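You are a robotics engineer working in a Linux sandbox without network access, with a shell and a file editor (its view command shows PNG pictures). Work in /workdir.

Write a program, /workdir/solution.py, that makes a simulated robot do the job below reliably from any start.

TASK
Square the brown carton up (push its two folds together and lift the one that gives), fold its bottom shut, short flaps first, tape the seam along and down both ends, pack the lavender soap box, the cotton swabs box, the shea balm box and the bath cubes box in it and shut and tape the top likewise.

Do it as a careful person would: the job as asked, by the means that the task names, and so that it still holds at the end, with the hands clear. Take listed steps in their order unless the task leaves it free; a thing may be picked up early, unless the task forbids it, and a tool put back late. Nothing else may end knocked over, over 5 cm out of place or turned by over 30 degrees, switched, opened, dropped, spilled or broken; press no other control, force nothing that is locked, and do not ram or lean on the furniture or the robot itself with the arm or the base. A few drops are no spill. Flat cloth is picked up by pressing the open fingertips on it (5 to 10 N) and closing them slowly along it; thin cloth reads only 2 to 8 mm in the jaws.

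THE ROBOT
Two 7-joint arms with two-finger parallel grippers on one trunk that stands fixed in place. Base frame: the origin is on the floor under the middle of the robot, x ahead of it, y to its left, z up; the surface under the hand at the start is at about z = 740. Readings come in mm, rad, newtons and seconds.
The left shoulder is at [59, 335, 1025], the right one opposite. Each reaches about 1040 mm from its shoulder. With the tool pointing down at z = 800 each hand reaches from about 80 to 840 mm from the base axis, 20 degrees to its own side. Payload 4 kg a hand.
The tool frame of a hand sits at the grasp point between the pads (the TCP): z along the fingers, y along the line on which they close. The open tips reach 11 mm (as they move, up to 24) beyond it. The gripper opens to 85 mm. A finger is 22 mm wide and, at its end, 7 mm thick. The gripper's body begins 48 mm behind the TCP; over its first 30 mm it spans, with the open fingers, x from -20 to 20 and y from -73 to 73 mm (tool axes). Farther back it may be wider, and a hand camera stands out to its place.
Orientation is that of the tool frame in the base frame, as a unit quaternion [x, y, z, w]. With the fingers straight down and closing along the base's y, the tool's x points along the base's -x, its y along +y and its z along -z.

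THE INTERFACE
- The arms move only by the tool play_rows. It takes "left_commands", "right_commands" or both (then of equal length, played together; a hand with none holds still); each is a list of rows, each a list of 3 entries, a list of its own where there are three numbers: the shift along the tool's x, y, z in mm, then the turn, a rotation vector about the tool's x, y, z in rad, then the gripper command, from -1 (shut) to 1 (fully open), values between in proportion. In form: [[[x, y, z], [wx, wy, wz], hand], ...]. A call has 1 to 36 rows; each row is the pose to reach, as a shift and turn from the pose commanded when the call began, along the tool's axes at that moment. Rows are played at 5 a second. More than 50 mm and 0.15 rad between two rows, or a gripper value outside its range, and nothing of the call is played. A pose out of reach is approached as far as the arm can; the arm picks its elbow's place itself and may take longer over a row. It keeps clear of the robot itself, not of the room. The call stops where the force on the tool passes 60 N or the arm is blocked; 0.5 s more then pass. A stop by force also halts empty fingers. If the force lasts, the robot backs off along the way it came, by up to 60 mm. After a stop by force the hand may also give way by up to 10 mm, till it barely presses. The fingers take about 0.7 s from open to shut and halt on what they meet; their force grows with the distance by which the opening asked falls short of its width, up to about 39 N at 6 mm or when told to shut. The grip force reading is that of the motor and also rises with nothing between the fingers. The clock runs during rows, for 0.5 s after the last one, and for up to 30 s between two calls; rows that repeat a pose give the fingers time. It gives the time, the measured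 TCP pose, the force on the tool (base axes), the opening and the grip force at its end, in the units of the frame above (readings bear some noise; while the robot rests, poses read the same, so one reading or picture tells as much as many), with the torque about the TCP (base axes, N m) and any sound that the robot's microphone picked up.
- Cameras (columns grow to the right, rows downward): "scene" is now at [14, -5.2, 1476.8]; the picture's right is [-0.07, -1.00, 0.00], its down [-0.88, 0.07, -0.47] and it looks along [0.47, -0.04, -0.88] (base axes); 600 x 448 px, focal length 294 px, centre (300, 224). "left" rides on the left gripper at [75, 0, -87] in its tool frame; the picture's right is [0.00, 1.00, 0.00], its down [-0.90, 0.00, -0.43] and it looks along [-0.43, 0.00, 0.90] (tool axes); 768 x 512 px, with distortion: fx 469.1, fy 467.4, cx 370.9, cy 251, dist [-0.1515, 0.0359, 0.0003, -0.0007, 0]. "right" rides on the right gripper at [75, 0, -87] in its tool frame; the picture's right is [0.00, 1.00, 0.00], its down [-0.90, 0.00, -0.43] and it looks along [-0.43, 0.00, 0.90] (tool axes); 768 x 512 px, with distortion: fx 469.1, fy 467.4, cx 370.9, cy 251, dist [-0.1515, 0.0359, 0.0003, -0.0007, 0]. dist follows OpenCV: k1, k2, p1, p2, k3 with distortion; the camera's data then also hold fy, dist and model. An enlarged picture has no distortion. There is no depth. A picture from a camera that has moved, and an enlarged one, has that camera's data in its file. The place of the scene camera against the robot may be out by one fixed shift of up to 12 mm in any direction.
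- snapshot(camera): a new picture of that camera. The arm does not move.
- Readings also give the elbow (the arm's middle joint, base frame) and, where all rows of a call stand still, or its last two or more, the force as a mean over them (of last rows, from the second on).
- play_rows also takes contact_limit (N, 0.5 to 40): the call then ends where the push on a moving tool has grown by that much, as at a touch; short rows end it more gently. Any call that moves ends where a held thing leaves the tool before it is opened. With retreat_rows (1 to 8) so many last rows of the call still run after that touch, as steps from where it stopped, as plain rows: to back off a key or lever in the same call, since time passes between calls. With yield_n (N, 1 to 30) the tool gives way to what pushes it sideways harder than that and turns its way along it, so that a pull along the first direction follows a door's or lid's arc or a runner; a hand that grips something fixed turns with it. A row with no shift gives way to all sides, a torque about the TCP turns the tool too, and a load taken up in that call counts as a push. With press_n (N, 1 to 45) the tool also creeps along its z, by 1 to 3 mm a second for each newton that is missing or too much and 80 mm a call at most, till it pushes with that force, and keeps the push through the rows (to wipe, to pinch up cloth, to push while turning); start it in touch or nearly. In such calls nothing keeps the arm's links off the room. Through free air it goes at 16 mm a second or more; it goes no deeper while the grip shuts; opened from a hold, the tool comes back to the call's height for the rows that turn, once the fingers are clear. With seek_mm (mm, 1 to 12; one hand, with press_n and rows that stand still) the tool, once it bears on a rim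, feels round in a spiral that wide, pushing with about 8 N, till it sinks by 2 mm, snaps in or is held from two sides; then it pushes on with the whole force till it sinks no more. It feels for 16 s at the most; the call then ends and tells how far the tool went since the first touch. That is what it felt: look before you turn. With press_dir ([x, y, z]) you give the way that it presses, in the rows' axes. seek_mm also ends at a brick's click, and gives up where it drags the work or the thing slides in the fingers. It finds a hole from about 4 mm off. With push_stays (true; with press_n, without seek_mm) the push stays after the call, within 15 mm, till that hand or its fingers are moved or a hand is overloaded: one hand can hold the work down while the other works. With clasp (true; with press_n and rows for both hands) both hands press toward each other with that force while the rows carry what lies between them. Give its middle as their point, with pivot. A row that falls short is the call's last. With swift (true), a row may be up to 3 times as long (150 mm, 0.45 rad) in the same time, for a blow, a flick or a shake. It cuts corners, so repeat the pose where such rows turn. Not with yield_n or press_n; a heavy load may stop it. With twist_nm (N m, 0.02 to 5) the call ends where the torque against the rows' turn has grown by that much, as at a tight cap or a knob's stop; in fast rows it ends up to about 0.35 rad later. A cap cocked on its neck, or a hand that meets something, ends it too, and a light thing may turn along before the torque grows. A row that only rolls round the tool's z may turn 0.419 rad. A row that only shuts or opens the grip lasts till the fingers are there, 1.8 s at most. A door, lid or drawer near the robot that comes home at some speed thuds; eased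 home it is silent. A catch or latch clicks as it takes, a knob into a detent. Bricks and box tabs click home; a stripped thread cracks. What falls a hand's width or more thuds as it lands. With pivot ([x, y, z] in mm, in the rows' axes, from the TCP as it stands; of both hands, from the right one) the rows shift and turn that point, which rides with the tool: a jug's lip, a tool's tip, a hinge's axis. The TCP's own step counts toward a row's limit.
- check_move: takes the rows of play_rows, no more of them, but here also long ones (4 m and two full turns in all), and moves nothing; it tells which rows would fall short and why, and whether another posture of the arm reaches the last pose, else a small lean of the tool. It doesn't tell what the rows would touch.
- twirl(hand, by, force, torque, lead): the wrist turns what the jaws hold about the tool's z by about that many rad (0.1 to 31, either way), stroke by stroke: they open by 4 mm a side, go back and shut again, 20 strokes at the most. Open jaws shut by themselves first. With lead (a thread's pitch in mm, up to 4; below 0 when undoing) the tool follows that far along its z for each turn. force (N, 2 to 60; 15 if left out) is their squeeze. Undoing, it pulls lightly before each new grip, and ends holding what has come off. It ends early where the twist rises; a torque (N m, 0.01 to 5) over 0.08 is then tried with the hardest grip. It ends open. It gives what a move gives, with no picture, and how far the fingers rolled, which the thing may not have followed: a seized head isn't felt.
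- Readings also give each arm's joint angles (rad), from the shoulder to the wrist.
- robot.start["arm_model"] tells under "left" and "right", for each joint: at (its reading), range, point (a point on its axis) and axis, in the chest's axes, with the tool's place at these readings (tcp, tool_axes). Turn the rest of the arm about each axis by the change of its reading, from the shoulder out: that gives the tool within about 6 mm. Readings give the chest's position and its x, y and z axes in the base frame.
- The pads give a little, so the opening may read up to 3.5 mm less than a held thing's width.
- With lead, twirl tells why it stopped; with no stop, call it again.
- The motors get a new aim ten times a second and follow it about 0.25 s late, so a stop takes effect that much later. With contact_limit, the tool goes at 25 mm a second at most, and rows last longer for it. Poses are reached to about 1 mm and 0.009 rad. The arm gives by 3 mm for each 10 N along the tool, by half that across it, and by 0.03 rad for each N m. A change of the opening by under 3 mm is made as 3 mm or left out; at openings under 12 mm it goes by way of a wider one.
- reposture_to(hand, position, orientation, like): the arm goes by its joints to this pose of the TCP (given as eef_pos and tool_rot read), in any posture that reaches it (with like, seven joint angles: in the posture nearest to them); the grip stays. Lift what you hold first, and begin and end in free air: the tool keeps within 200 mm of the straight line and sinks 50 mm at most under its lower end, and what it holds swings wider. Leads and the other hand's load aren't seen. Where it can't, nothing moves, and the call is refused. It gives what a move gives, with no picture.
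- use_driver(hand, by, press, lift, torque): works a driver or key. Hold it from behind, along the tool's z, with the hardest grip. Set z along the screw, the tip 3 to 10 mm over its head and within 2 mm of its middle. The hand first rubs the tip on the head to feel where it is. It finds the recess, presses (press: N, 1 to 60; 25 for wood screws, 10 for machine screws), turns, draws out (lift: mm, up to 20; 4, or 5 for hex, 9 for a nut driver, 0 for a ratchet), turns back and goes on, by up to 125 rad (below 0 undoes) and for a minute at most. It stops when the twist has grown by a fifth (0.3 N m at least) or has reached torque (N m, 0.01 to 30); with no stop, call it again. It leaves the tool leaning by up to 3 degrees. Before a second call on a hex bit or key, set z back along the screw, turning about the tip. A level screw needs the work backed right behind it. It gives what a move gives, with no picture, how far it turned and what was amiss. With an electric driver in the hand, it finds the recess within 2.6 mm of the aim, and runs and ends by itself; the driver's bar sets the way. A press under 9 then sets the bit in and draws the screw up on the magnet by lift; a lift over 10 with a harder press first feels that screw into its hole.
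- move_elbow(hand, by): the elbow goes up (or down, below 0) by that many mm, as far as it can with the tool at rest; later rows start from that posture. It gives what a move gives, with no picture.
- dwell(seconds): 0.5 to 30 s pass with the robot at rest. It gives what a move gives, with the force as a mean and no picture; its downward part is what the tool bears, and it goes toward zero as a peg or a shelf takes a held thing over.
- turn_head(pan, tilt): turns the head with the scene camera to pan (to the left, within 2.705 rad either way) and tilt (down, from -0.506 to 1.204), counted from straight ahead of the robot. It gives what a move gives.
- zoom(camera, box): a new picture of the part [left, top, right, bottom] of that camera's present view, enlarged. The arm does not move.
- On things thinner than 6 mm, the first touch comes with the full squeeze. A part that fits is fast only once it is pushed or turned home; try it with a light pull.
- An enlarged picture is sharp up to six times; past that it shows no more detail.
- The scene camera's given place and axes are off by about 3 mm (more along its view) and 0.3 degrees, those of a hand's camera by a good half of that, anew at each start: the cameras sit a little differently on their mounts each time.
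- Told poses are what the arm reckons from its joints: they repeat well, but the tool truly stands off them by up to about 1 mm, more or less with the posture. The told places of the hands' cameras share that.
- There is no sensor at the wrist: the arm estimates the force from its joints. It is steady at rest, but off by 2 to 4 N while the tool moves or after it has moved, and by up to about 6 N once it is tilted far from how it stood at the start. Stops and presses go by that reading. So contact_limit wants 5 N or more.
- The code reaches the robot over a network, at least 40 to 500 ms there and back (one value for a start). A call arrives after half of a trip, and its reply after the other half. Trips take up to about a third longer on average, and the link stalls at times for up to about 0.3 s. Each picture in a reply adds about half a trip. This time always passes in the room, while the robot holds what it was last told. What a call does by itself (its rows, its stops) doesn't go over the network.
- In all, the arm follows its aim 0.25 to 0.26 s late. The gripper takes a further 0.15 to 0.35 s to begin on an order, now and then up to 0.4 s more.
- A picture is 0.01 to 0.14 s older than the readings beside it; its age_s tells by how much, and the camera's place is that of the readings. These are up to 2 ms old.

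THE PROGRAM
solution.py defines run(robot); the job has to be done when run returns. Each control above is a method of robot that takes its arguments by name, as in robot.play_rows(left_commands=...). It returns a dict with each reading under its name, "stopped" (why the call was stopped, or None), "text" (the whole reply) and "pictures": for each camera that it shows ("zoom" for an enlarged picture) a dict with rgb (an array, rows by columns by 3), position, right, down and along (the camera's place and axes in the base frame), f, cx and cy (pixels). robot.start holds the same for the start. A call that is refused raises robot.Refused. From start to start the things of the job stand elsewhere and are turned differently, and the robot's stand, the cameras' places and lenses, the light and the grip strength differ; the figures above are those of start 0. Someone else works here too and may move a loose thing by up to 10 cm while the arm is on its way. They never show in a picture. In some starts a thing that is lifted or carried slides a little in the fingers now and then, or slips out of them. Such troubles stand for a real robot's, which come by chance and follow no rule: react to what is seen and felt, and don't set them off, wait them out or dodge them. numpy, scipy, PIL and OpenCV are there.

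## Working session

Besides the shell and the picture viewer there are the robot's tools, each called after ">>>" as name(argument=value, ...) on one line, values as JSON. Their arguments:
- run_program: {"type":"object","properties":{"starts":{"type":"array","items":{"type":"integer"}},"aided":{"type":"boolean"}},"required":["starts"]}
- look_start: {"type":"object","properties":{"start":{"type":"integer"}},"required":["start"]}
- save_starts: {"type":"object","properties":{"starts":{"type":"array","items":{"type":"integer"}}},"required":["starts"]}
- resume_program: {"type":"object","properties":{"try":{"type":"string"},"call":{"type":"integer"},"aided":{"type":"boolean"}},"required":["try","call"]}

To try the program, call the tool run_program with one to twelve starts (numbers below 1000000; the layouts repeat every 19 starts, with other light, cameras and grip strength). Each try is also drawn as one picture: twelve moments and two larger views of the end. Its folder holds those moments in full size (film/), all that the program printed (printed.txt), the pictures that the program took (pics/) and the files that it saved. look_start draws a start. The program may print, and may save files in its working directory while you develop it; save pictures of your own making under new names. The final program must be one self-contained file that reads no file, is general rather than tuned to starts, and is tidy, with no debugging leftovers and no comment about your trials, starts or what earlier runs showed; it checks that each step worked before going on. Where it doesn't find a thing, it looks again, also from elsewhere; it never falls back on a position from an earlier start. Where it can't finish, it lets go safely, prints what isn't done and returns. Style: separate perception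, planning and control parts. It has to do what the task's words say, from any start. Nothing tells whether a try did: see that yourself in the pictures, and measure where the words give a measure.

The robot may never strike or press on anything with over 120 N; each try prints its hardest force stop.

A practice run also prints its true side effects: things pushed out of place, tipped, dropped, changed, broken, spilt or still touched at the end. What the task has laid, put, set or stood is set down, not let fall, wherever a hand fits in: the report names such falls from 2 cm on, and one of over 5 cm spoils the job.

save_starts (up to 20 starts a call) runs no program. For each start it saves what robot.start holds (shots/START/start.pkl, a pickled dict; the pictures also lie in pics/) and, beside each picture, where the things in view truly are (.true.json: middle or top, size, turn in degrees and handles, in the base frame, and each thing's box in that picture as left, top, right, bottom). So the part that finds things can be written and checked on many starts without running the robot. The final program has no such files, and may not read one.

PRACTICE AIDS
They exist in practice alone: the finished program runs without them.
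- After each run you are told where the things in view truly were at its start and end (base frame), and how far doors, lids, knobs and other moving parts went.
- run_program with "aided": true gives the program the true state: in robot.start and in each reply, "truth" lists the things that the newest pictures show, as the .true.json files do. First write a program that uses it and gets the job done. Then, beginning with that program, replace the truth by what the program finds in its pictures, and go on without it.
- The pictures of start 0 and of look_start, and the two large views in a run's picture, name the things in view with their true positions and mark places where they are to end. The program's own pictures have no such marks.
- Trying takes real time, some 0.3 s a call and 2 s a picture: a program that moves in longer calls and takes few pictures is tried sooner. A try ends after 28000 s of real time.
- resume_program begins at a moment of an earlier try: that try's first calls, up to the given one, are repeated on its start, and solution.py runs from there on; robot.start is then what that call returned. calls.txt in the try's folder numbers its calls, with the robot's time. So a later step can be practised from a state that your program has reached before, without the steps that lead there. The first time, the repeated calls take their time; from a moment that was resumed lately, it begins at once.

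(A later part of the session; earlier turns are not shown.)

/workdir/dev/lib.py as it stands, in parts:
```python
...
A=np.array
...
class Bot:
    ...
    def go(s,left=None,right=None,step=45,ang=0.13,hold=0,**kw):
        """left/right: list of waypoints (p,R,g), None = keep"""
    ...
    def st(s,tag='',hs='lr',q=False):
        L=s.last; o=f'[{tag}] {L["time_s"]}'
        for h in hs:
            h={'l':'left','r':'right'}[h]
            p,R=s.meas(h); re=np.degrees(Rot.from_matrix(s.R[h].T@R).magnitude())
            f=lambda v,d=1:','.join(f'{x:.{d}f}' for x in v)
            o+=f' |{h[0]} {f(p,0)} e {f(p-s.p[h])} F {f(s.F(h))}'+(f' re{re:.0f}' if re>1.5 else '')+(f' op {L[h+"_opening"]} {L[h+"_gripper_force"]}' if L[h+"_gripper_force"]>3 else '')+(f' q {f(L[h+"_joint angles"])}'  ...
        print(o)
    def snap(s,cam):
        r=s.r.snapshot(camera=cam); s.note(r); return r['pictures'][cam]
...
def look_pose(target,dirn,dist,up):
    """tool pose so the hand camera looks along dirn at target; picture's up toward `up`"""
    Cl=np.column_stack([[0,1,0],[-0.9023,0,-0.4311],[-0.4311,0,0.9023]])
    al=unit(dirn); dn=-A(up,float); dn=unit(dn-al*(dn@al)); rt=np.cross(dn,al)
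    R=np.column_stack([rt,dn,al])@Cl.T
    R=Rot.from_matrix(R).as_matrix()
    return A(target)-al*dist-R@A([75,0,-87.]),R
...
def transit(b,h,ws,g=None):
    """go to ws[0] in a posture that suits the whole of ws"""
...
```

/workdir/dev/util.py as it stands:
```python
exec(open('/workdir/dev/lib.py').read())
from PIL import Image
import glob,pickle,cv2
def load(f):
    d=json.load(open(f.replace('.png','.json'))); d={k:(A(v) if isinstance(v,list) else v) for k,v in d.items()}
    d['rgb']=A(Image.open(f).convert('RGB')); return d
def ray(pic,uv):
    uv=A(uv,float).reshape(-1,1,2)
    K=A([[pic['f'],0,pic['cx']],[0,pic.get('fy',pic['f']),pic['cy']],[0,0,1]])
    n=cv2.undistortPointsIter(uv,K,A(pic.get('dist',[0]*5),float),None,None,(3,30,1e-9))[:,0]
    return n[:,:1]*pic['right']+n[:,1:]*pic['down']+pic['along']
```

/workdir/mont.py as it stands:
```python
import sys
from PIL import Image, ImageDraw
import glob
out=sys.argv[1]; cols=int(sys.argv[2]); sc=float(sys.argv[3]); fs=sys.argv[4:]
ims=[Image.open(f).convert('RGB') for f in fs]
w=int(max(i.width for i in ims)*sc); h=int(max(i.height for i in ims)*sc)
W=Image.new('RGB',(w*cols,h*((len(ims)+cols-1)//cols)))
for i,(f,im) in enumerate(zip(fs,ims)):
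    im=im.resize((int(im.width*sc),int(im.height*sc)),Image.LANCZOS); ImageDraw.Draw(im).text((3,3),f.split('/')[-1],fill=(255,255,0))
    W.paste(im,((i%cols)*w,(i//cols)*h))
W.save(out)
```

View /workdir/v/a.png

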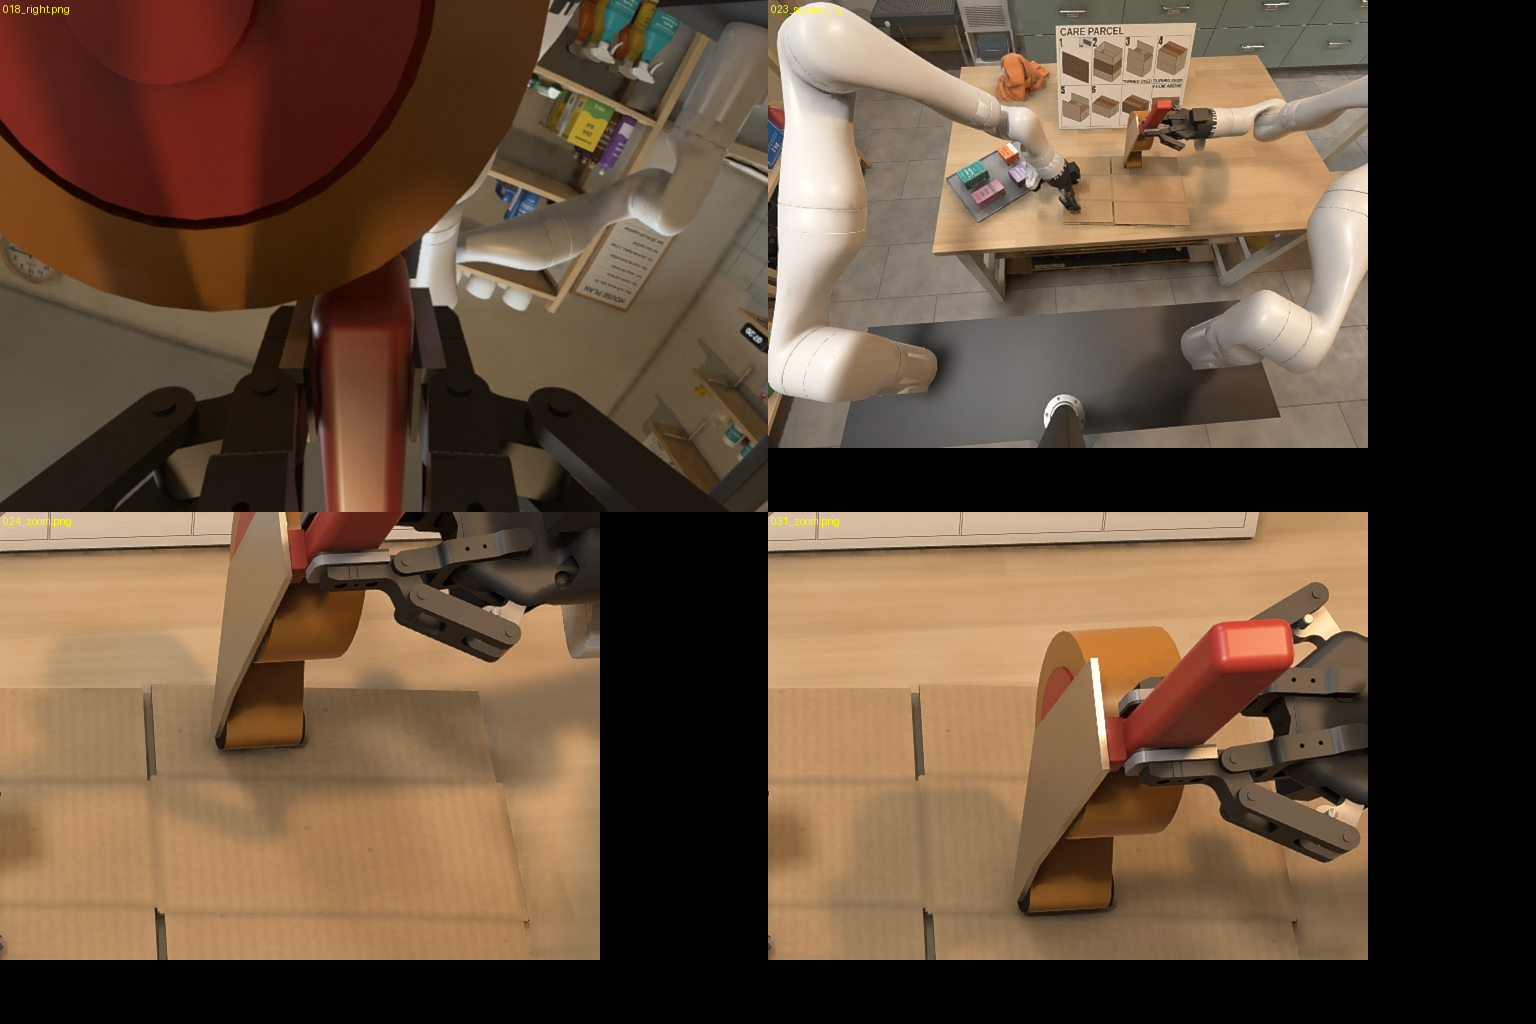

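```bash
cd /workdir && ls -la . dev runs | head -100 && cat dev/lib.py
```

```text
.:
total 64
drwxr-xr-x  8 agent agent  4096 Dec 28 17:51 .
drwxr-xr-x 22 root  root   4096 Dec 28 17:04 ..
drwxr-xr-x  3 agent agent  4096 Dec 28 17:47 dev
-rwxr-xr-x  1 agent agent   273 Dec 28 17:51 last.sh
-rwxr-xr-x  1 agent agent    59 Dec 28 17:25 mk.sh
-rw-r--r--  1 agent agent   540 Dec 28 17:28 mont.py
drwxr-xr-x  2 agent agent  4096 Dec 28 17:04 pics
drwxr-xr-x 15 agent agent  4096 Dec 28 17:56 runs
drwxr-xr-x 21 agent agent  4096 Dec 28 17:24 shots
-rw-r--r--  1 agent agent 12810 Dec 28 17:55 solution.py
drwxr-xr-x  3 agent agent  4096 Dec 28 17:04 start0
drwxr-xr-x  2 agent agent  4096 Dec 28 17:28 v

dev:
total 52
drwxr-xr-x 3 agent agent  4096 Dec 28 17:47 .
drwxr-xr-x 8 agent agent  4096 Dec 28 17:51 ..
-rw-r--r-- 1 agent agent   544 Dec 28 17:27 e1.py
-rw-r--r-- 1 agent agent  1079 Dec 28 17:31 e2.py
-rw-r--r-- 1 agent agent  1078 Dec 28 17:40 e3.py
-rw-r--r-- 1 agent agent   789 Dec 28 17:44 e4.py
-rw-r--r-- 1 agent agent   861 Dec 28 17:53 e5.py
-rw-r--r-- 1 agent agent 11949 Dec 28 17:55 lib.py
drwxr-xr-x 2 agent agent  4096 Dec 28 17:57 state
-rw-r--r-- 1 agent agent   820 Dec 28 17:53 t.py
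-rw-r--r-- 1 agent agent   557 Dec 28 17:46 util.py

runs:
total 60
drwxr-xr-x 15 agent agent 4096 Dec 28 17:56 .
drwxr-xr-x  8 agent agent 4096 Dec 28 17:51 ..
drwxr-xr-x  4 agent agent 4096 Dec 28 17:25 002_start0
drwxr-xr-x  4 agent agent 4096 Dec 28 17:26 003_start0
drwxr-xr-x  4 agent agent 4096 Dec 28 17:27 004_start0
drwxr-xr-x  4 agent agent 4096 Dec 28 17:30 005_start0
drwxr-xr-x  4 agent agent 4096 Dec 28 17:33 006_start0
drwxr-xr-x  4 agent agent 4096 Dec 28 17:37 007_start0
drwxr-xr-x  4 agent agent 4096 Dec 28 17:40 008_start0
drwxr-xr-x  4 agent agent 4096 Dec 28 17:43 009_start0
drwxr-xr-x  4 agent agent 4096 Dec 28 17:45 010_start0
drwxr-xr-x  4 agent agent 4096 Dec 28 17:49 011_start0
drwxr-xr-x  4 agent agent 4096 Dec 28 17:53 012_start0
drwxr-xr-x  4 agent agent 4096 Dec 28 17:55 013_start0
drwxr-xr-x  4 agent agent 4096 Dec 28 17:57 014_start0
import numpy as np, json
from scipy.spatial.transform import Rotation as Rot, Slerp
np.set_printoptions(precision=1, suppress=True, linewidth=200)
A=np.array
def unit(v):
    v=A(v,float); return v/np.linalg.norm(v)
def frame(z,y=None,x=None):
    z=unit(z)
    if y is not None:
        y=A(y,float); y=unit(y-z*(y@z)); x=np.cross(y,z)
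    else:
        x=A(x,float); x=unit(x-z*(x@z)); y=np.cross(z,x)
    return np.column_stack([x,y,z])
def rot(axis,deg): return Rot.from_rotvec(unit(axis)*np.radians(deg)).as_matrix()
Z=A([0,0,1.]); X=A([1.,0,0]); Y=A([0,1.,0])
DOWN=frame(-Z,y=Y)
class Bot:
    def __init__(s,robot):
        s.r=robot; s.last=robot.start; s.p={}; s.R={}; s.g={}
        for h in ('left','right'):
            s.sync(h); s.g[h]=s.last[h+'_opening']/42.5-1
        s.n=0; s.mem={}
        import pickle,os
        if s.last['time_s']>0:
            import glob
            me=A([float(v) for v in s.key()[19:-4].split('_')])
            fs=[f for f in glob.glob('/workdir/dev/state/*.pkl') if np.all(np.abs(A([float(v) for v in f[19:-4].split('_')])-me)<[3,1.5,1.5])]
            f=min(fs,key=lambda f:(round(abs(float(f[19:].split('_')[0])-me[0]),1),-os.path.getmtime(f)))
            s.p,s.R,s.g,s.mem=pickle.load(open(f,'rb')); print('state restored',f[19:],me)
    def key(s): return '/workdir/dev/state/%s_%s_%s.pkl'%(s.last['time_s'],s.last['left_eef_pos'][0],s.last['right_eef_pos'][1])
    def keep(s):
        import pickle
        pickle.dump((s.p,s.R,s.g,s.mem),open(s.key(),'wb'))
    def meas(s,h): return A(s.last[h+'_eef_pos'],float),Rot.from_quat(s.last[h+'_tool_rot']).as_matrix()
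    def sync(s,h): s.p[h],s.R[h]=s.meas(h)
    def F(s,h): return A(s.last[h+'_ft_force'])
    def rows(s,h,poses):
        p0,R0=s.p[h],s.R[h]
        return [[(R0.T@(p-p0)).tolist(),Rot.from_matrix(R0.T@R).as_rotvec().tolist(),float(np.clip(g,-1,1))] for p,R,g in poses]
    def play(s,paths,**kw):
        n=max(len(v) for v in paths.values())
        for i in range(0,n,36):
            a={h+'_commands':s.rows(h,v[i:i+36]) for h,v in paths.items()}
            s.last=s.r.play_rows(**a,**kw); s.n+=1
            for h,v in paths.items(): s.p[h],s.R[h],s.g[h]=v[i:i+36][-1]
            short=[l for l in s.last['text'].split('\n') if 'out of reach' in l]
            if short:
                print('SHORT',short)
                for h in paths:
                    if any(l.startswith(h) for l in short): s.sync(h)
            if s.last['stopped'] or kw.get('press_n') or kw.get('yield_n'):
                for h in paths: s.sync(h)
            if s.last['stopped']:
                print('STOP',s.last['stopped'].split(';')[0][:110]); break
        s.keep()
        return s.last
    def go(s,left=None,right=None,step=45,ang=0.13,hold=0,**kw):
        """left/right: list of waypoints (p,R,g), None = keep"""
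        W={h:(w if isinstance(w,list) else [w]) for h,w in (('left',left),('right',right)) if w is not None}
        m=max(len(w) for w in W.values())
        cur={h:(s.p[h],s.R[h],s.g[h]) for h in W}; paths={h:[] for h in W}
        for k in range(m):
            tg={}; n=1
            for h in W:
                w=W[h][min(k,len(W[h])-1)]; w=tuple(w)+(None,)*(3-len(w))
                t=tuple(c if v is None else v for c,v in zip(cur[h],w)); t=(A(t[0],float),t[1],t[2]); tg[h]=t
                n=max(n,int(np.ceil(np.linalg.norm(t[0]-cur[h][0])/step-1e-6)),int(np.ceil(Rot.from_matrix(cur[h][1].T@t[1]).magnitude()/ang-1e-6)))
            for h in W:
                rv=Rot.from_matrix(cur[h][1].T@tg[h][1]).as_rotvec()
                for i in range(1,n+1):
                    f=i/n
                    paths[h].append((cur[h][0]+f*(tg[h][0]-cur[h][0]),cur[h][1]@Rot.from_rotvec(rv*f).as_matrix(),tg[h][2]))
                cur[h]=tg[h]
        for h in W: paths[h]+=[paths[h][-1]]*hold
        return s.play(paths,**kw)
    def st(s,tag='',hs='lr',q=False):
        L=s.last; o=f'[{tag}] {L["time_s"]}'
        for h in hs:
            h={'l':'left','r':'right'}[h]
            p,R=s.meas(h); re=np.degrees(Rot.from_matrix(s.R[h].T@R).magnitude())
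            f=lambda v,d=1:','.join(f'{x:.{d}f}' for x in v)
            o+=f' |{h[0]} {f(p,0)} e {f(p-s.p[h])} F {f(s.F(h))}'+(f' re{re:.0f}' if re>1.5 else '')+(f' op {L[h+"_opening"]} {L[h+"_gripper_force"]}' if L[h+"_gripper_force"]>3 else '')+(f' q {f(L[h+"_joint angles"])}' if q else '')
        print(o)
    def snap(s,cam):
        r=s.r.snapshot(camera=cam); s.note(r); return r['pictures'][cam]
    def zoom(s,cam,box):
        r=s.r.zoom(camera=cam,box=box); s.note(r); return r['pictures']['zoom']
    def note(s,r):
        s.T={t['name']:t for t in r.get('truth',[])}
def truth(r): return {t['name']:t for t in r.get('truth',[])}
def look_pose(target,dirn,dist,up):
    """tool pose so the hand camera looks along dirn at target; picture's up toward `up`"""
    Cl=np.column_stack([[0,1,0],[-0.9023,0,-0.4311],[-0.4311,0,0.9023]])
    al=unit(dirn); dn=-A(up,float); dn=unit(dn-al*(dn@al)); rt=np.cross(dn,al)
    R=np.column_stack([rt,dn,al])@Cl.T
    R=Rot.from_matrix(R).as_matrix()
    return A(target)-al*dist-R@A([75,0,-87.]),R
class Kin:
    def __init__(s,start,h):
        m=start['arm_model'][h]; s.c=A(start['chest position']); s.C=A(start['chest axes']).T
        s.at=A(m['at']); s.lo,s.hi=A(m['range']).T
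        s.pt=A(m['point'])@s.C.T+s.c; s.ax=A([unit(a) for a in m['axis']])@s.C.T
        s.tcp=s.C@A(m['tcp'])+s.c; s.R0=Rot.from_matrix(s.C@A(m['tool_axes']).T).as_matrix()
    def fk(s,q,full=False):
        R=np.eye(3); t=np.zeros(3); P=[]; Ax=[]
        Rs=Rot.from_rotvec(s.ax*(A(q)-s.at)[:,None]).as_matrix()
        for i in range(7):
            P.append(R@s.pt[i]+t); Ax.append(R@s.ax[i])
            t=t+R@(s.pt[i]-Rs[i]@s.pt[i]); R=R@Rs[i]
        p=R@s.tcp+t; Rt=R@s.R0
        if full: return p,Rt,A(P),A(Ax)
        return p,Rt
    def ik(s,p,R,q,it=40,lim=True,bias=None):
        q=A(q,float)
        for k in range(it):
            pc,Rc,P,Ax=s.fk(q,True)
            e=np.r_[(p-pc)/300,Rot.from_matrix(R@Rc.T).as_rotvec()]
            if np.linalg.norm(e)<1e-4 and (bias is None or k>it//2): break
            J=np.vstack([np.cross(Ax,pc-P).T/300,Ax.T])
            Ji=J.T@np.linalg.inv(J@J.T+1e-3*np.eye(6))
            dq=Ji@e
            if bias is not None and k<it//2: dq+=(np.eye(7)-Ji@J)@bias(q)
            dq*=min(1,0.4/max(1e-9,np.abs(dq).max()))
            q=q+dq
            if lim: q=np.clip(q,s.lo,s.hi)
        return q,np.linalg.norm(e[:3])*300,np.linalg.norm(e[3:])

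def angles(b,cam='scene'):
    b.snap(cam)
    d={''.join(x[0] for x in n.split()[2:]).replace('ff','f').upper():int(t['now']) for n,t in b.T.items() if 'now' in t}
    print('    ',' '.join(f'{k}={v}' for k,v in sorted(d.items(),key=lambda kv:kv[0][1:]+kv[0])), [b.T['brown carton'][k] for k in ('centre','yaw','tilt')] if 'brown carton' in b.T else None)
def tip(g): return 11+13.5*np.sqrt(max(0,1-((g+1)/2)**2))
def interp(p0,R0,ws,step=45,ang=0.13):
    out=[]
    for w in ws:
        p1,R1=A(w[0],float),(R0 if len(w)<2 or w[1] is None else w[1])
        rv=Rot.from_matrix(R0.T@R1).as_rotvec()
        n=max(1,int(np.ceil(np.linalg.norm(p1-p0)/step)),int(np.ceil(np.linalg.norm(rv)/ang)))
        out+=[(p0+(p1-p0)*i/n,R0@Rot.from_rotvec(rv*i/n).as_matrix()) for i in range(1,n+1)]
        p0,R0=p1,R1
    return out
def qcost(k,q,side):
    m=np.minimum(q-k.lo,k.hi-q)
    p,R,P,Ax=k.fk(q,True)
    sv=np.linalg.svd(np.vstack([np.cross(Ax,p-P).T/300,Ax.T]),compute_uv=False)[-1]
    c=np.sum(np.maximum(0,0.35-m)**2)*20+max(0,0.3-sv)**2*40
    c+=(max(0,1150-P[3][2])/200)**2+(max(0,260-side*P[3][1])/100)**2+(max(0,900-P[4][2])/60)**2
    c+=0.03*(q[2]+0.7)**2+0.01*q[4]**2+max(0,0.2-q[1])**2*8
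    return c
def follow(k,q,path,side):
    worst=qcost(k,q,side)
    for p,R in path:
        q,e,er=k.ik(p,R,q,it=8)
        if e>1 or er>0.01: return None,1e3
        worst=max(worst,qcost(k,q,side))
    return q,worst
def postures(k,p,R,side):
    out=[]
    for q3 in (-1.6,-1.1,-0.6,-0.1,0.4):
        for q5,q6 in ((0.5,1.2),(-2.2,-1.2),(2.2,-1.2),(-1.,1.2),(1.8,1.2),(0,-1)):
            for q7 in (-1.6,1.6):
                q,e,er=k.ik(p,R,[0,0.8,q3,1.5,q5,q6,q7],lim=False,it=30)
                q=(q+np.pi)%(2*np.pi)-np.pi
                if e<0.5 and er<0.005 and np.all(q>k.lo+0.03) and np.all(q<k.hi-0.03) and all(np.abs(q-o).max()>0.25 for o in out): out.append(q)
    return out
def best_posture(k,ws,side,qnow=None):
    p,R=A(ws[0][0],float),ws[0][1]; path=interp(p,R,ws[1:],step=60,ang=0.2)
    res=[]
    for q in sorted(postures(k,p,R,side),key=lambda q:qcost(k,q,side))[:14]:
        c=follow(k,q,path,side)[1]
        if qnow is not None: c+=0.005*np.sum((q-qnow)**2)
        res.append((c,q))
    return min(res,key=lambda t:t[0]) if res else (1e4,None)
SIDE={'left':1,'right':-1}
def kins(start=None):
    import pickle
    if start is None or 'arm_model' not in start: start=pickle.load(open('/workdir/shots/0/start.pkl','rb'))
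    return {h:Kin(start,h) for h in SIDE}
def transit(b,h,ws,g=None):
    """go to ws[0] in a posture that suits the whole of ws"""
    if not hasattr(b,'K'): b.K=kins(b.r.start)
    k=b.K[h]; qn=A(b.last[h+'_joint angles'])
    c,q=best_posture(k,ws,SIDE[h],qn)
    c2=follow(k,qn,interp(b.p[h],b.R[h],ws),SIDE[h])[1]
    print('transit',h,round(c,2),round(c2,2),q)
    if c>100: raise RuntimeError('no posture')
    if c2<c+0.5: return b.go(**{h:(ws[0][0],ws[0][1],g)})
    b.last=b.r.reposture_to(hand=h,position=A(ws[0][0],float).tolist(),orientation=Rot.from_matrix(ws[0][1]).as_quat().tolist(),like=q.tolist())
    if b.last['stopped']: print('STOP',b.last['stopped']); b.sync(h)
    else: b.p[h],b.R[h]=A(ws[0][0],float),ws[0][1]
    if g is not None: b.go(**{h:(b.p[h],None,g)})
def project(pic,P):
    d=A(P,float)-pic['position']; x=d@pic['right']/(d@pic['along']); y=d@pic['down']/(d@pic['along'])
    if pic.get('dist') is not None:
        k1,k2,p1,p2,k3=pic['dist']; r2=x*x+y*y; f=1+k1*r2+k2*r2*r2+k3*r2**3
        x,y=x*f+2*p1*x*y+p2*(r2+2*x*x),y*f+p1*(r2+2*y*y)+2*p2*x*y
    return np.stack([pic['cx']+pic['f']*x,pic['cy']+pic.get('fy',pic['f'])*y],-1)
def ortho(pic,o,ex,ey,xr,yr,res=1.0):
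    import cv2
    xs=np.arange(xr[0],xr[1],res); ys=np.arange(yr[0],yr[1],res)
    P=A(o)+xs[None,:,None]*A(ex)+ys[:,None,None]*A(ey)
    uv=project(pic,P).astype(np.float32)
    return cv2.remap(pic['rgb'],uv[...,0]-0.5,uv[...,1]-0.5,cv2.INTER_LINEAR)
def grid(im,xr,yr,res,step=20):
    import cv2
    im=np.ascontiguousarray(im); g=im.copy()
    for x in range(int(np.ceil(xr[0]/step))*step,int(xr[1]),step):
        c=int((x-xr[0])/res); cv2.line(g,(c,0),(c,im.shape[0]),(0,255,255),1)
    for y in range(int(np.ceil(yr[0]/step))*step,int(yr[1]),step):
        c=int((y-yr[0])/res); cv2.line(g,(0,c),(im.shape[1],c),(0,255,255),1)
    im=cv2.addWeighted(im,0.75,g,0.25,0)
    for x in range(int(np.ceil(xr[0]/step))*step,int(xr[1]),step): cv2.putText(im,str(x),(int((x-xr[0])/res)-8,10),0,0.33,(255,255,0))
    for y in range(int(np.ceil(yr[0]/step))*step,int(yr[1]),step): cv2.putText(im,str(y),(0,int((y-yr[0])/res)+3),0,0.33,(255,255,0))
    return im
def save(im,name):
    from PIL import Image
    Image.fromarray(im).save(name)
def zoom_at(b,P,half,cam='scene',pic=None):
    pic=pic or b.r.start['pictures'][cam]
    c=project(pic,P); r=half*pic['f']/((A(P)-pic['position'])@pic['along']); H,W=pic['rgb'].shape[:2]
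    box=[int(max(0,c[0]-r*W/H)),int(max(0,c[1]-r)),int(min(W,c[0]+r*W/H)),int(min(H,c[1]+r))]
    return b.zoom(cam,box)

def gun_tool(roller,gx,gz,grip=(-45,-16.5,6),cam=1):
    """tool pose for roller centre, gun axes"""
    gy=np.cross(gz,gx); G=np.column_stack([gx,gy,gz])
    return A(roller)+G@(A(grip)-A([142.5,-48.5,0])),frame(-gz,x=cam*gx)
def gun_axes(s,psi):
    """s travel dir; handle leans psi deg from vertical toward s"""
    t=np.radians(psi); gx=-(np.cos(t)*Z+np.sin(t)*s); gz=np.cross(Z,s)
    return gx,gz
```

View /workdir/start0/pics/000_scene.png

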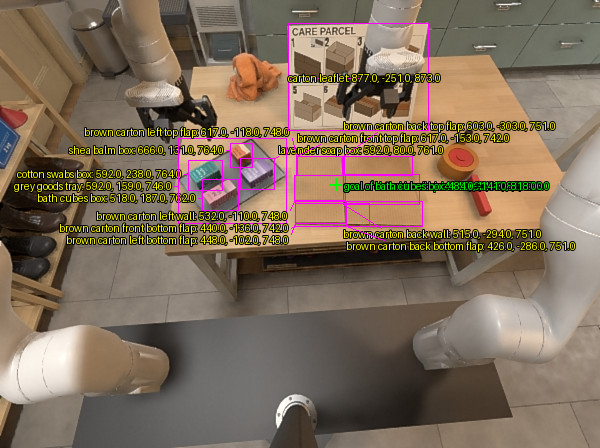

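```bash
cd /workdir && cat dev/e5.py dev/e4.py dev/t.py mk.sh last.sh; cat runs/014_start0/calls.txt; cat runs/014_start0/printed.txt; python3 -c "
import json
d=json.load(open('shots/0/pics/000_scene.true.json'))
for t in (d if isinstance(d,list) else d.get('things',d)): print(t)
"
```

```text
def run(robot):
    b=Bot(robot)
    s=-X; r0=A([600,-260,0.])
    b.go(right=[(A([450,-300,1050.]),rot(X,60)@b.R['right']),gun_tool(r0+Z*850,*gun_axes(s,20))],step=25,ang=0.08,hold=2); b.st('up',q=True); b.snap('right'); print(b.T.get('red tape gun'))
    b.go(right=gun_tool(r0+Z*780,*gun_axes(s,20)),hold=3); b.st('near')
    b.go(right=gun_tool(r0+Z*750,*gun_axes(s,20)),contact_limit=8,step=5); b.st('touch')
    b.go(right=(b.p['right']-Z*2,),hold=3); b.st('press')
    cam=b.snap('scene')
    zoom_at(b,[550,-260,800],130,pic=cam)
    for i in range(5):
        b.go(right=(b.p['right']+s*25,),step=5,hold=2); b.st(i); print(b.last['right_torque'])
    print([l for l in b.last['text'].split('\n') if l[:5] not in ('left_','right','chest')])
    zoom_at(b,[550,-260,800],130,pic=cam); print(b.T.get('red tape gun'),[k for k in b.T if 'carton' not in k])
def run(robot):
    b=Bot(robot); cam=robot.start['pictures']['scene']
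    b.go(left=(A([400,450,1100.]),frame(-Z,x=[-1,-1,0])))
    p=A([520,0,980.]); ims=[]
    mid=p-Y*80; d=unit(mid-cam['position'])
    for g,side in ((1,0),(-1,0),(-1,1),(-1,2)):
        zt=unit(Y-d*(Y@d))
        R=frame(zt,x=d) if side==0 else frame(zt,y=-d) if side==1 else frame(zt,x=-d)
        transit(b,'right',[(p,R)],g); b.go(right=(p,R,g),hold=4); b.st(q=True)
        pic=zoom_at(b,mid,150)
        pm,Rm=b.meas('right')
        xr=(-220,40); yr=(-130,130)
        im=ortho(pic,pm,-Rm[:,2]*-1,Rm[:,1] if side!=1 else Rm[:,0],xr,yr,0.36)
        im=(255*(im/255.)**0.6).astype(np.uint8)
        ims.append(grid(im,xr,yr,0.36))
    save(np.vstack([np.hstack(ims[:2]),np.hstack(ims[2:])]),'/workdir/v/a.png')
exec(open('dev/util.py').read())
K=kins(); k=K['right']
a=np.radians(-1.6); gx=A([np.cos(a),np.sin(a),0]); gy=np.cross(Z,gx); c=A([545,-559,769.])
p,R=gun_tool(c+142.5*gx-48.5*gy,gx,Z); p=p+Z*300
q0=k.ik(p,R,[-0.7,0.5,-0.4,1.3,0.2,1.3,0.3])[0]; print(q0)
for az in (170,180,190,200):
  for r0 in (A([560,-230,0.]),A([560,-300,0.]),A([520,-330,0.])):
    s=A([np.cos(np.radians(az)),np.sin(np.radians(az)),0])
    w=[gun_tool(r0+Z*z+s*d,*gun_axes(s,psi)) for d,z,psi in ((0,850,20),(0,765,20),(130,765,20),(150,820,-30))]
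    out=[]
    for via in ([],[(A([450,-350,1080.]),rot(Z,90)@R)],[(A([450,-300,1050.]),rot(Z,180-10)@R)],[(A([450,-300,1050.]),rot(Z,-90)@R)],[(A([450,-300,1050.]),rot(X,60)@R)]):
        q,cst=follow(k,q0,interp(p,R,via+w),-1); out.append(min(cst,99))
    print(az,r0,A(out),best_posture(k,w,-1))
#!/bin/bash
cd /workdir; cat dev/lib.py "$@" > solution.py
#!/bin/bash
# show printed output and montage of pictures of the last run: last.sh cols scale
cd /workdir; R=$(ls -d runs/* | sort | tail -1); echo $R
F=$(ls $R/pics/*.png | grep -v "/000_"); [ -n "$F" ] && python3 mont.py v/a.png ${1:-3} ${2:-0.8} $F
tail -1 $R/calls.txt
1 14.5 s reposture_to
2 15.3 s play_rows
3 16.7 s play_rows
4 18.7 s play_rows
5 26.1 s reposture_to
6 27.5 s play_rows
7 28.9 s play_rows
8 31.4 s play_rows
9 31.5 s snapshot
10 35.8 s play_rows
11 43.1 s play_rows
12 43.2 s snapshot
13 45.0 s play_rows
14 46.7 s play_rows
15 48.2 s play_rows
16 48.3 s snapshot
17 48.6 s zoom
18 50.7 s play_rows
19 52.8 s play_rows
20 54.8 s play_rows
21 56.8 s play_rows
22 58.9 s play_rows
23 59.0 s zoom
state restored 35.8_500.8_-574.0.pkl [  35.8  500.7 -573.9]
[up] 43.1 |l 501,-71,763 e 0.7,-0.8,5.6 F -2.3,1.6,11.3 q 0.2,1.0,-0.5,1.6,0.1,0.4,-2.1 |r 566,-266,1037 e -0.1,0.0,-0.1 F -0.4,-0.4,-4.0 op 22.0 39.1 q -0.7,1.0,-0.5,1.4,-1.0,1.6,-0.5
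{'name': 'red tape gun', 'centre': [598.0, -260.0, 1000.0], 'size': [307.0, 125.0, 58.0], 'yaw': 0.0, 'tilt': 90, 'foot_top_z': [834.0, 1166.0], 'handles': [[550.0, -260.0, 1082.0]]}
[near] 45.0 |l 501,-71,763 e 0.7,-0.8,5.6 F -2.1,1.5,11.3 |r 566,-266,967 e -0.3,0.1,0.1 F 0.1,-0.8,-3.1 op 22.0 38.6
STOP stopped in row 6 (right hand): the force on the tool changed by as much as was asked
[touch] 46.7 |l 501,-71,763 e 0.8,-0.6,6.0 F -0.9,0.6,2.7 |r 566,-266,952 e 0.0,0.0,0.0 F 2.2,-0.4,-3.3 op 22.0 39.1
[press] 48.2 |l 501,-71,763 e 0.7,-0.6,6.0 F -0.3,0.9,1.9 |r 566,-266,952 e 0.0,0.0,2.0 F 1.8,-1.0,2.9 op 22.0 38.9
[0] 50.7 |l 501,-71,763 e 0.7,-0.6,6.0 F -0.4,0.8,1.9 |r 541,-266,952 e -0.1,0.1,2.1 F 1.4,-0.9,2.5 op 22.0 39.0
[-0.07, -0.09, 0.07]
[1] 52.8 |l 501,-71,763 e 0.7,-0.6,6.0 F -0.6,0.8,2.0 |r 516,-266,952 e -0.1,-0.3,2.2 F 1.6,-0.3,1.9 op 22.0 38.5
[0.13, 0.07, 0.08]
[2] 54.8 |l 501,-71,763 e 0.7,-0.6,6.0 F -0.7,0.8,2.0 |r 491,-266,952 e -0.2,-0.3,2.2 F 1.5,0.2,2.0 op 22.0 39.1
[0.05, -0.14, -0.01]
[3] 56.8 |l 501,-71,763 e 0.6,-0.6,6.0 F -0.7,0.7,2.0 |r 467,-266,952 e 0.7,-0.1,2.0 F 1.6,-0.5,3.4 op 22.0 38.8
[-0.06, -0.09, 0.07]
[4] 58.9 |l 501,-71,763 e 0.6,-0.6,6.0 F -0.9,0.8,2.0 |r 441,-266,952 e 0.2,-0.3,2.0 F 1.6,-1.4,4.0 op 22.0 38.1
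[-0.15, 0.03, 0.0]
['time_s: 58.9', 'head pan, tilt: [-0.075, 1.079]']
{'name': 'red tape gun', 'centre': [474.0, -260.0, 915.0], 'size': [307.0, 125.0, 58.0], 'yaw': 0.0, 'tilt': 90, 'foot_top_z': [749.0, 1080.0], 'handles': [[424.0, -260.0, 996.0]]} ['lavender soap box', 'cotton swabs box', 'shea balm box', 'bath cubes box', 'red tape gun', 'grey goods tray']
{'name': 'brown carton', 'centre': [529.0, -145.0, 742.0], 'size': [220.0, 101.0, 4.0], 'yaw': -95.0, 'tilt': 0, 'foot_top_z': [740.0, 743.0]}
{'name': 'lavender soap box', 'centre': [592.0, 80.0, 761.0], 'size': [56.0, 85.0, 34.0], 'yaw': 34.0, 'tilt': 0, 'foot_top_z': [744.0, 778.0], 'box': [240, 158, 274, 189]}
{'name': 'brown carton inside', 'top': [484.0, -141.0, 818.0], 'size': [208.0, 138.0], 'yaw': -95.0}
{'name': 'cotton swabs box', 'centre': [592.0, 238.0, 764.0], 'size': [50.0, 80.0, 40.0], 'yaw': 34.0, 'tilt': 0, 'foot_top_z': [744.0, 784.0], 'box': [188, 160, 222, 190]}
{'name': 'shea balm box', 'centre': [666.0, 131.0, 764.0], 'size': [48.0, 48.0, 40.0], 'yaw': 34.0, 'tilt': 0, 'foot_top_z': [744.0, 784.0], 'box': [230, 143, 252, 167]}
{'name': 'bath cubes box', 'centre': [518.0, 187.0, 762.0], 'size': [42.0, 90.0, 36.0], 'yaw': 34.0, 'tilt': 0, 'foot_top_z': [744.0, 780.0], 'box': [202, 179, 238, 210]}
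{'name': 'grey goods tray', 'centre': [592.0, 159.0, 746.0], 'size': [200.0, 280.0, 12.0], 'yaw': 34.0, 'tilt': 0, 'foot_top_z': [740.0, 752.0], 'box': [178, 138, 286, 223]}
{'name': 'brown carton left wall', 'centre': [532.0, -110.0, 748.0], 'moves': 'turns', 'axis': [-1.0, 0.1, 0.0], 'pivot': [525.0, -185.0, 749.0], 'now': 2.0, 'shut_open': [90.0, 0.0], 'box': [294, 175, 345, 201]}
{'name': 'brown carton back wall', 'centre': [515.0, -294.0, 751.0], 'moves': 'turns', 'axis': [-1.0, 0.1, 0.0], 'pivot': [504.0, -404.0, 749.0], 'now': 178.0, 'shut_open': [90.0, 0.0], 'box': [343, 174, 419, 204]}
{'name': 'brown carton front bottom flap', 'centre': [440.0, -136.0, 742.0], 'handles': [[414.0, -98.0, 742.0]], 'moves': 'turns', 'axis': [0.1, 1.0, 0.0], 'pivot': [478.0, -140.0, 742.0], 'now': 0.0, 'shut_open': [90.0, 0.0], 'box': [295, 203, 369, 226]}
{'name': 'brown carton left bottom flap', 'centre': [448.0, -102.0, 748.0], 'handles': [[416.0, -123.0, 749.0]], 'moves': 'turns', 'axis': [-0.1, -0.99, 0.03], 'pivot': [486.0, -105.0, 748.0], 'now': 0.0, 'shut_open': [90.0, 0.0], 'box': [295, 200, 345, 223]}
{'name': 'brown carton back bottom flap', 'centre': [426.0, -286.0, 751.0], 'handles': [[393.0, -318.0, 751.0]], 'moves': 'turns', 'axis': [-0.1, -1.0, 0.0], 'pivot': [464.0, -289.0, 751.0], 'now': 0.0, 'shut_open': [90.0, 0.0], 'box': [346, 201, 422, 226]}
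{'name': 'brown carton front top flap', 'centre': [617.0, -153.0, 742.0], 'handles': [[647.0, -156.0, 742.0]], 'moves': 'turns', 'axis': [-0.1, -1.0, 0.0], 'pivot': [579.0, -150.0, 742.0], 'now': 0.0, 'shut_open': [90.0, 0.0], 'box': [297, 156, 344, 175]}
{'name': 'brown carton left top flap', 'centre': [617.0, -118.0, 748.0], 'handles': [[646.0, -121.0, 748.0]], 'moves': 'turns', 'axis': [0.1, 0.99, -0.03], 'pivot': [579.0, -114.0, 748.0], 'now': 0.0, 'shut_open': [90.0, 0.0], 'box': [296, 156, 342, 175]}
{'name': 'brown carton back top flap', 'centre': [603.0, -303.0, 751.0], 'handles': [[633.0, -305.0, 751.0]], 'moves': 'turns', 'axis': [0.1, 1.0, 0.0], 'pivot': [565.0, -299.0, 751.0], 'now': 0.0, 'shut_open': [90.0, 0.0], 'box': [343, 156, 412, 175]}
{'name': 'carton leaflet', 'centre': [877.0, -251.0, 873.0], 'size': [420.0, 193.0, 265.0], 'yaw': -92.0, 'tilt': 0, 'foot_top_z': [740.0, 1005.0], 'box': [288, 23, 428, 130]}
```

```bash
cd /workdir && cat > dev/e6.py <<'E'
def run(robot):
    b=Bot(robot)
    b.go(left=(b.p['left']+Z*150,))
    tgt=A([520,-260,770.])
    p,R=look_pose(tgt,[0,-0.85,-0.5],300,Z)
    transit(b,'left',[(p,R)]); b.st('look',q=True)
    b.snap('left')
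    b.go(right=(b.p['right']+Z*40,),step=5,hold=2); b.st('lift'); print(b.last['right_torque'])
    b.snap('left')
    print([l for l in b.last['text'].split('\n') if l[:5] not in ('left_','right','chest')])
E
./mk.sh dev/e6.py
```

```text
(no output)
```

>>> resume_program(try="runs/014_start0", call=22, aided=true)

```text
start 0: the program ran to its end; ended at 72 s after 5 calls; force stops 0; side effects: wp gun is still touched; picture: runs/015_start0/film.png
truly, at the start (base frame, mm): brown carton middle [529.0, -145.0, 742.0], turned -95.0 degrees; lavender soap box middle [592.0, 80.0, 761.0], turned 34.0 degrees; brown carton inside top [484.0, -141.0, 818.0], turned -95.0 degrees; cotton swabs box middle [592.0, 238.0, 764.0], turned 34.0 degrees; shea balm box middle [666.0, 131.0, 764.0], turned 34.0 degrees; bath cubes box middle [518.0, 187.0, 762.0], turned 34.0 degrees; grey goods tray middle [592.0, 159.0, 746.0], turned 34.0 degrees; brown carton left wall middle [532.0, -110.0, 748.0], turned to 2.0 degrees (shut 90.0, open 0.0); brown carton back wall middle [515.0, -294.0, 751.0], turned to 178.0 degrees (shut 90.0, open 0.0); brown carton front bottom flap middle [440.0, -136.0, 742.0], turned to 0.0 degrees (shut 90.0, open 0.0); brown carton left bottom flap middle [448.0, -102.0, 748.0], turned to 0.0 degrees (shut 90.0, open 0.0); brown carton back bottom flap middle [426.0, -286.0, 751.0], turned to 0.0 degrees (shut 90.0, open 0.0); brown carton front top flap middle [617.0, -153.0, 742.0], turned to 0.0 degrees (shut 90.0, open 0.0); brown carton left top flap middle [617.0, -118.0, 748.0], turned to 0.0 degrees (shut 90.0, open 0.0); brown carton back top flap middle [603.0, -303.0, 751.0], turned to 0.0 degrees (shut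 90.0, open 0.0); carton leaflet middle [877.0, -251.0, 873.0], turned -92.0 degrees
truly, at the end (base frame, mm): brown carton inside top [485.0, -141.0, 818.0], turned -96.0 degrees; cotton swabs box middle [592.0, 238.0, 764.0], turned 34.0 degrees; shea balm box middle [666.0, 131.0, 764.0], turned 34.0 degrees; bath cubes box middle [518.0, 187.0, 762.0], turned 34.0 degrees; red tape gun middle [474.0, -260.0, 953.0], turned 0.0 degrees; brown carton left wall middle [532.0, -110.0, 748.0], turned to 2.0 degrees (shut 90.0, open 0.0); brown carton left bottom flap middle [448.0, -102.0, 748.0], turned to 0.4 degrees (shut 90.0, open 0.0); brown carton front bottom flap middle [441.0, -137.0, 742.0], turned to -0.0 degrees (shut 90.0, open 0.0); brown carton left top flap middle [617.0, -118.0, 748.0], turned to 0.0 degrees (shut 90.0, open 0.0); brown carton front top flap middle [617.0, -154.0, 742.0], turned to 0.0 degrees (shut 90.0, open 0.0); brown carton back wall middle [514.0, -294.0, 751.0], turned to 178.0 degrees (shut 90.0, open 0.0); brown carton back bottom flap middle [426.0, -286.0, 751.0], turned to 0.0 degrees (shut 90.0, open 0.0); brown carton back top flap middle [603.0, -303.0, 751.0], turned to 0.5 degrees (shut 90.0, open 0.0); grey goods tray middle [592.0, 159.0, 746.0], turned 34.0 degrees; carton leaflet middle [877.0, -251.0, 873.0], turned -92.0 degrees
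truly, parts that move: brown carton left wall turns from 90 (shut) to 0 (open) degrees: 2 at the start, 2 to 2 on the way, 2 at the end; brown carton back wall turns from 90 (shut) to 0 (open) degrees: 178 at the start, 178 to 178 on the way, 178 at the end; brown carton front bottom flap turns from 90 (shut) to 0 (open) degrees: 0 at the start, 0 to 0 on the way, -0 at the end; brown carton left bottom flap turns from 90 (shut) to 0 (open) degrees: 0 at the start, 0 to 0.4 on the way, 0.4 at the end; brown carton back bottom flap turns from 90 (shut) to 0 (open) degrees: 0 at the start, 0 to 0 on the way, 0 at the end; brown carton front top flap turns from 90 (shut) to 0 (open) degrees: 0 at the start, 0 to 0 on the way, 0 at the end; brown carton left top flap turns from 90 (shut) to 0 (open) degrees: 0 at the start, 0 to 0 on the way, 0 at the end; brown carton back top flap turns from 90 (shut) to 0 (open) degrees: 0 at the start, 0 to 0.5 on the way, 0.5 at the end
state restored 58.9_500.6_-266.0.pkl [  58.9  500.6 -265.8]
transit left 0.08 1000.0 [ 0.   1.2 -0.3  1.7  1.5 -1.2 -0.2]
[look] 68.6 |l 520,-81,840 e -0.3,0.3,0.1 F -1.3,-0.4,-0.2 q 0.0,1.2,-0.3,1.7,1.5,-1.2,-0.2 |r 441,-266,952 e -0.2,-0.1,2.0 F 1.1,-1.4,3.8 op 22.0 39.0 q -0.8,1.1,-0.4,1.8,-0.9,1.5,-0.1
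[lift] 71.4 |l 520,-82,840 e -0.3,0.2,0.1 F -1.2,-0.4,-0.1 |r 442,-266,990 e 0.9,-0.3,0.2 F 0.2,-1.0,-5.1 op 22.0 38.9
[0.02, 0.32, -0.08]
['time_s: 71.4', 'head pan, tilt: [-0.075, 1.079]']
```

```bash
cd /workdir && ./last.sh 2 1.0
```

```text
runs/015_start0
27 71.6 s snapshot
```

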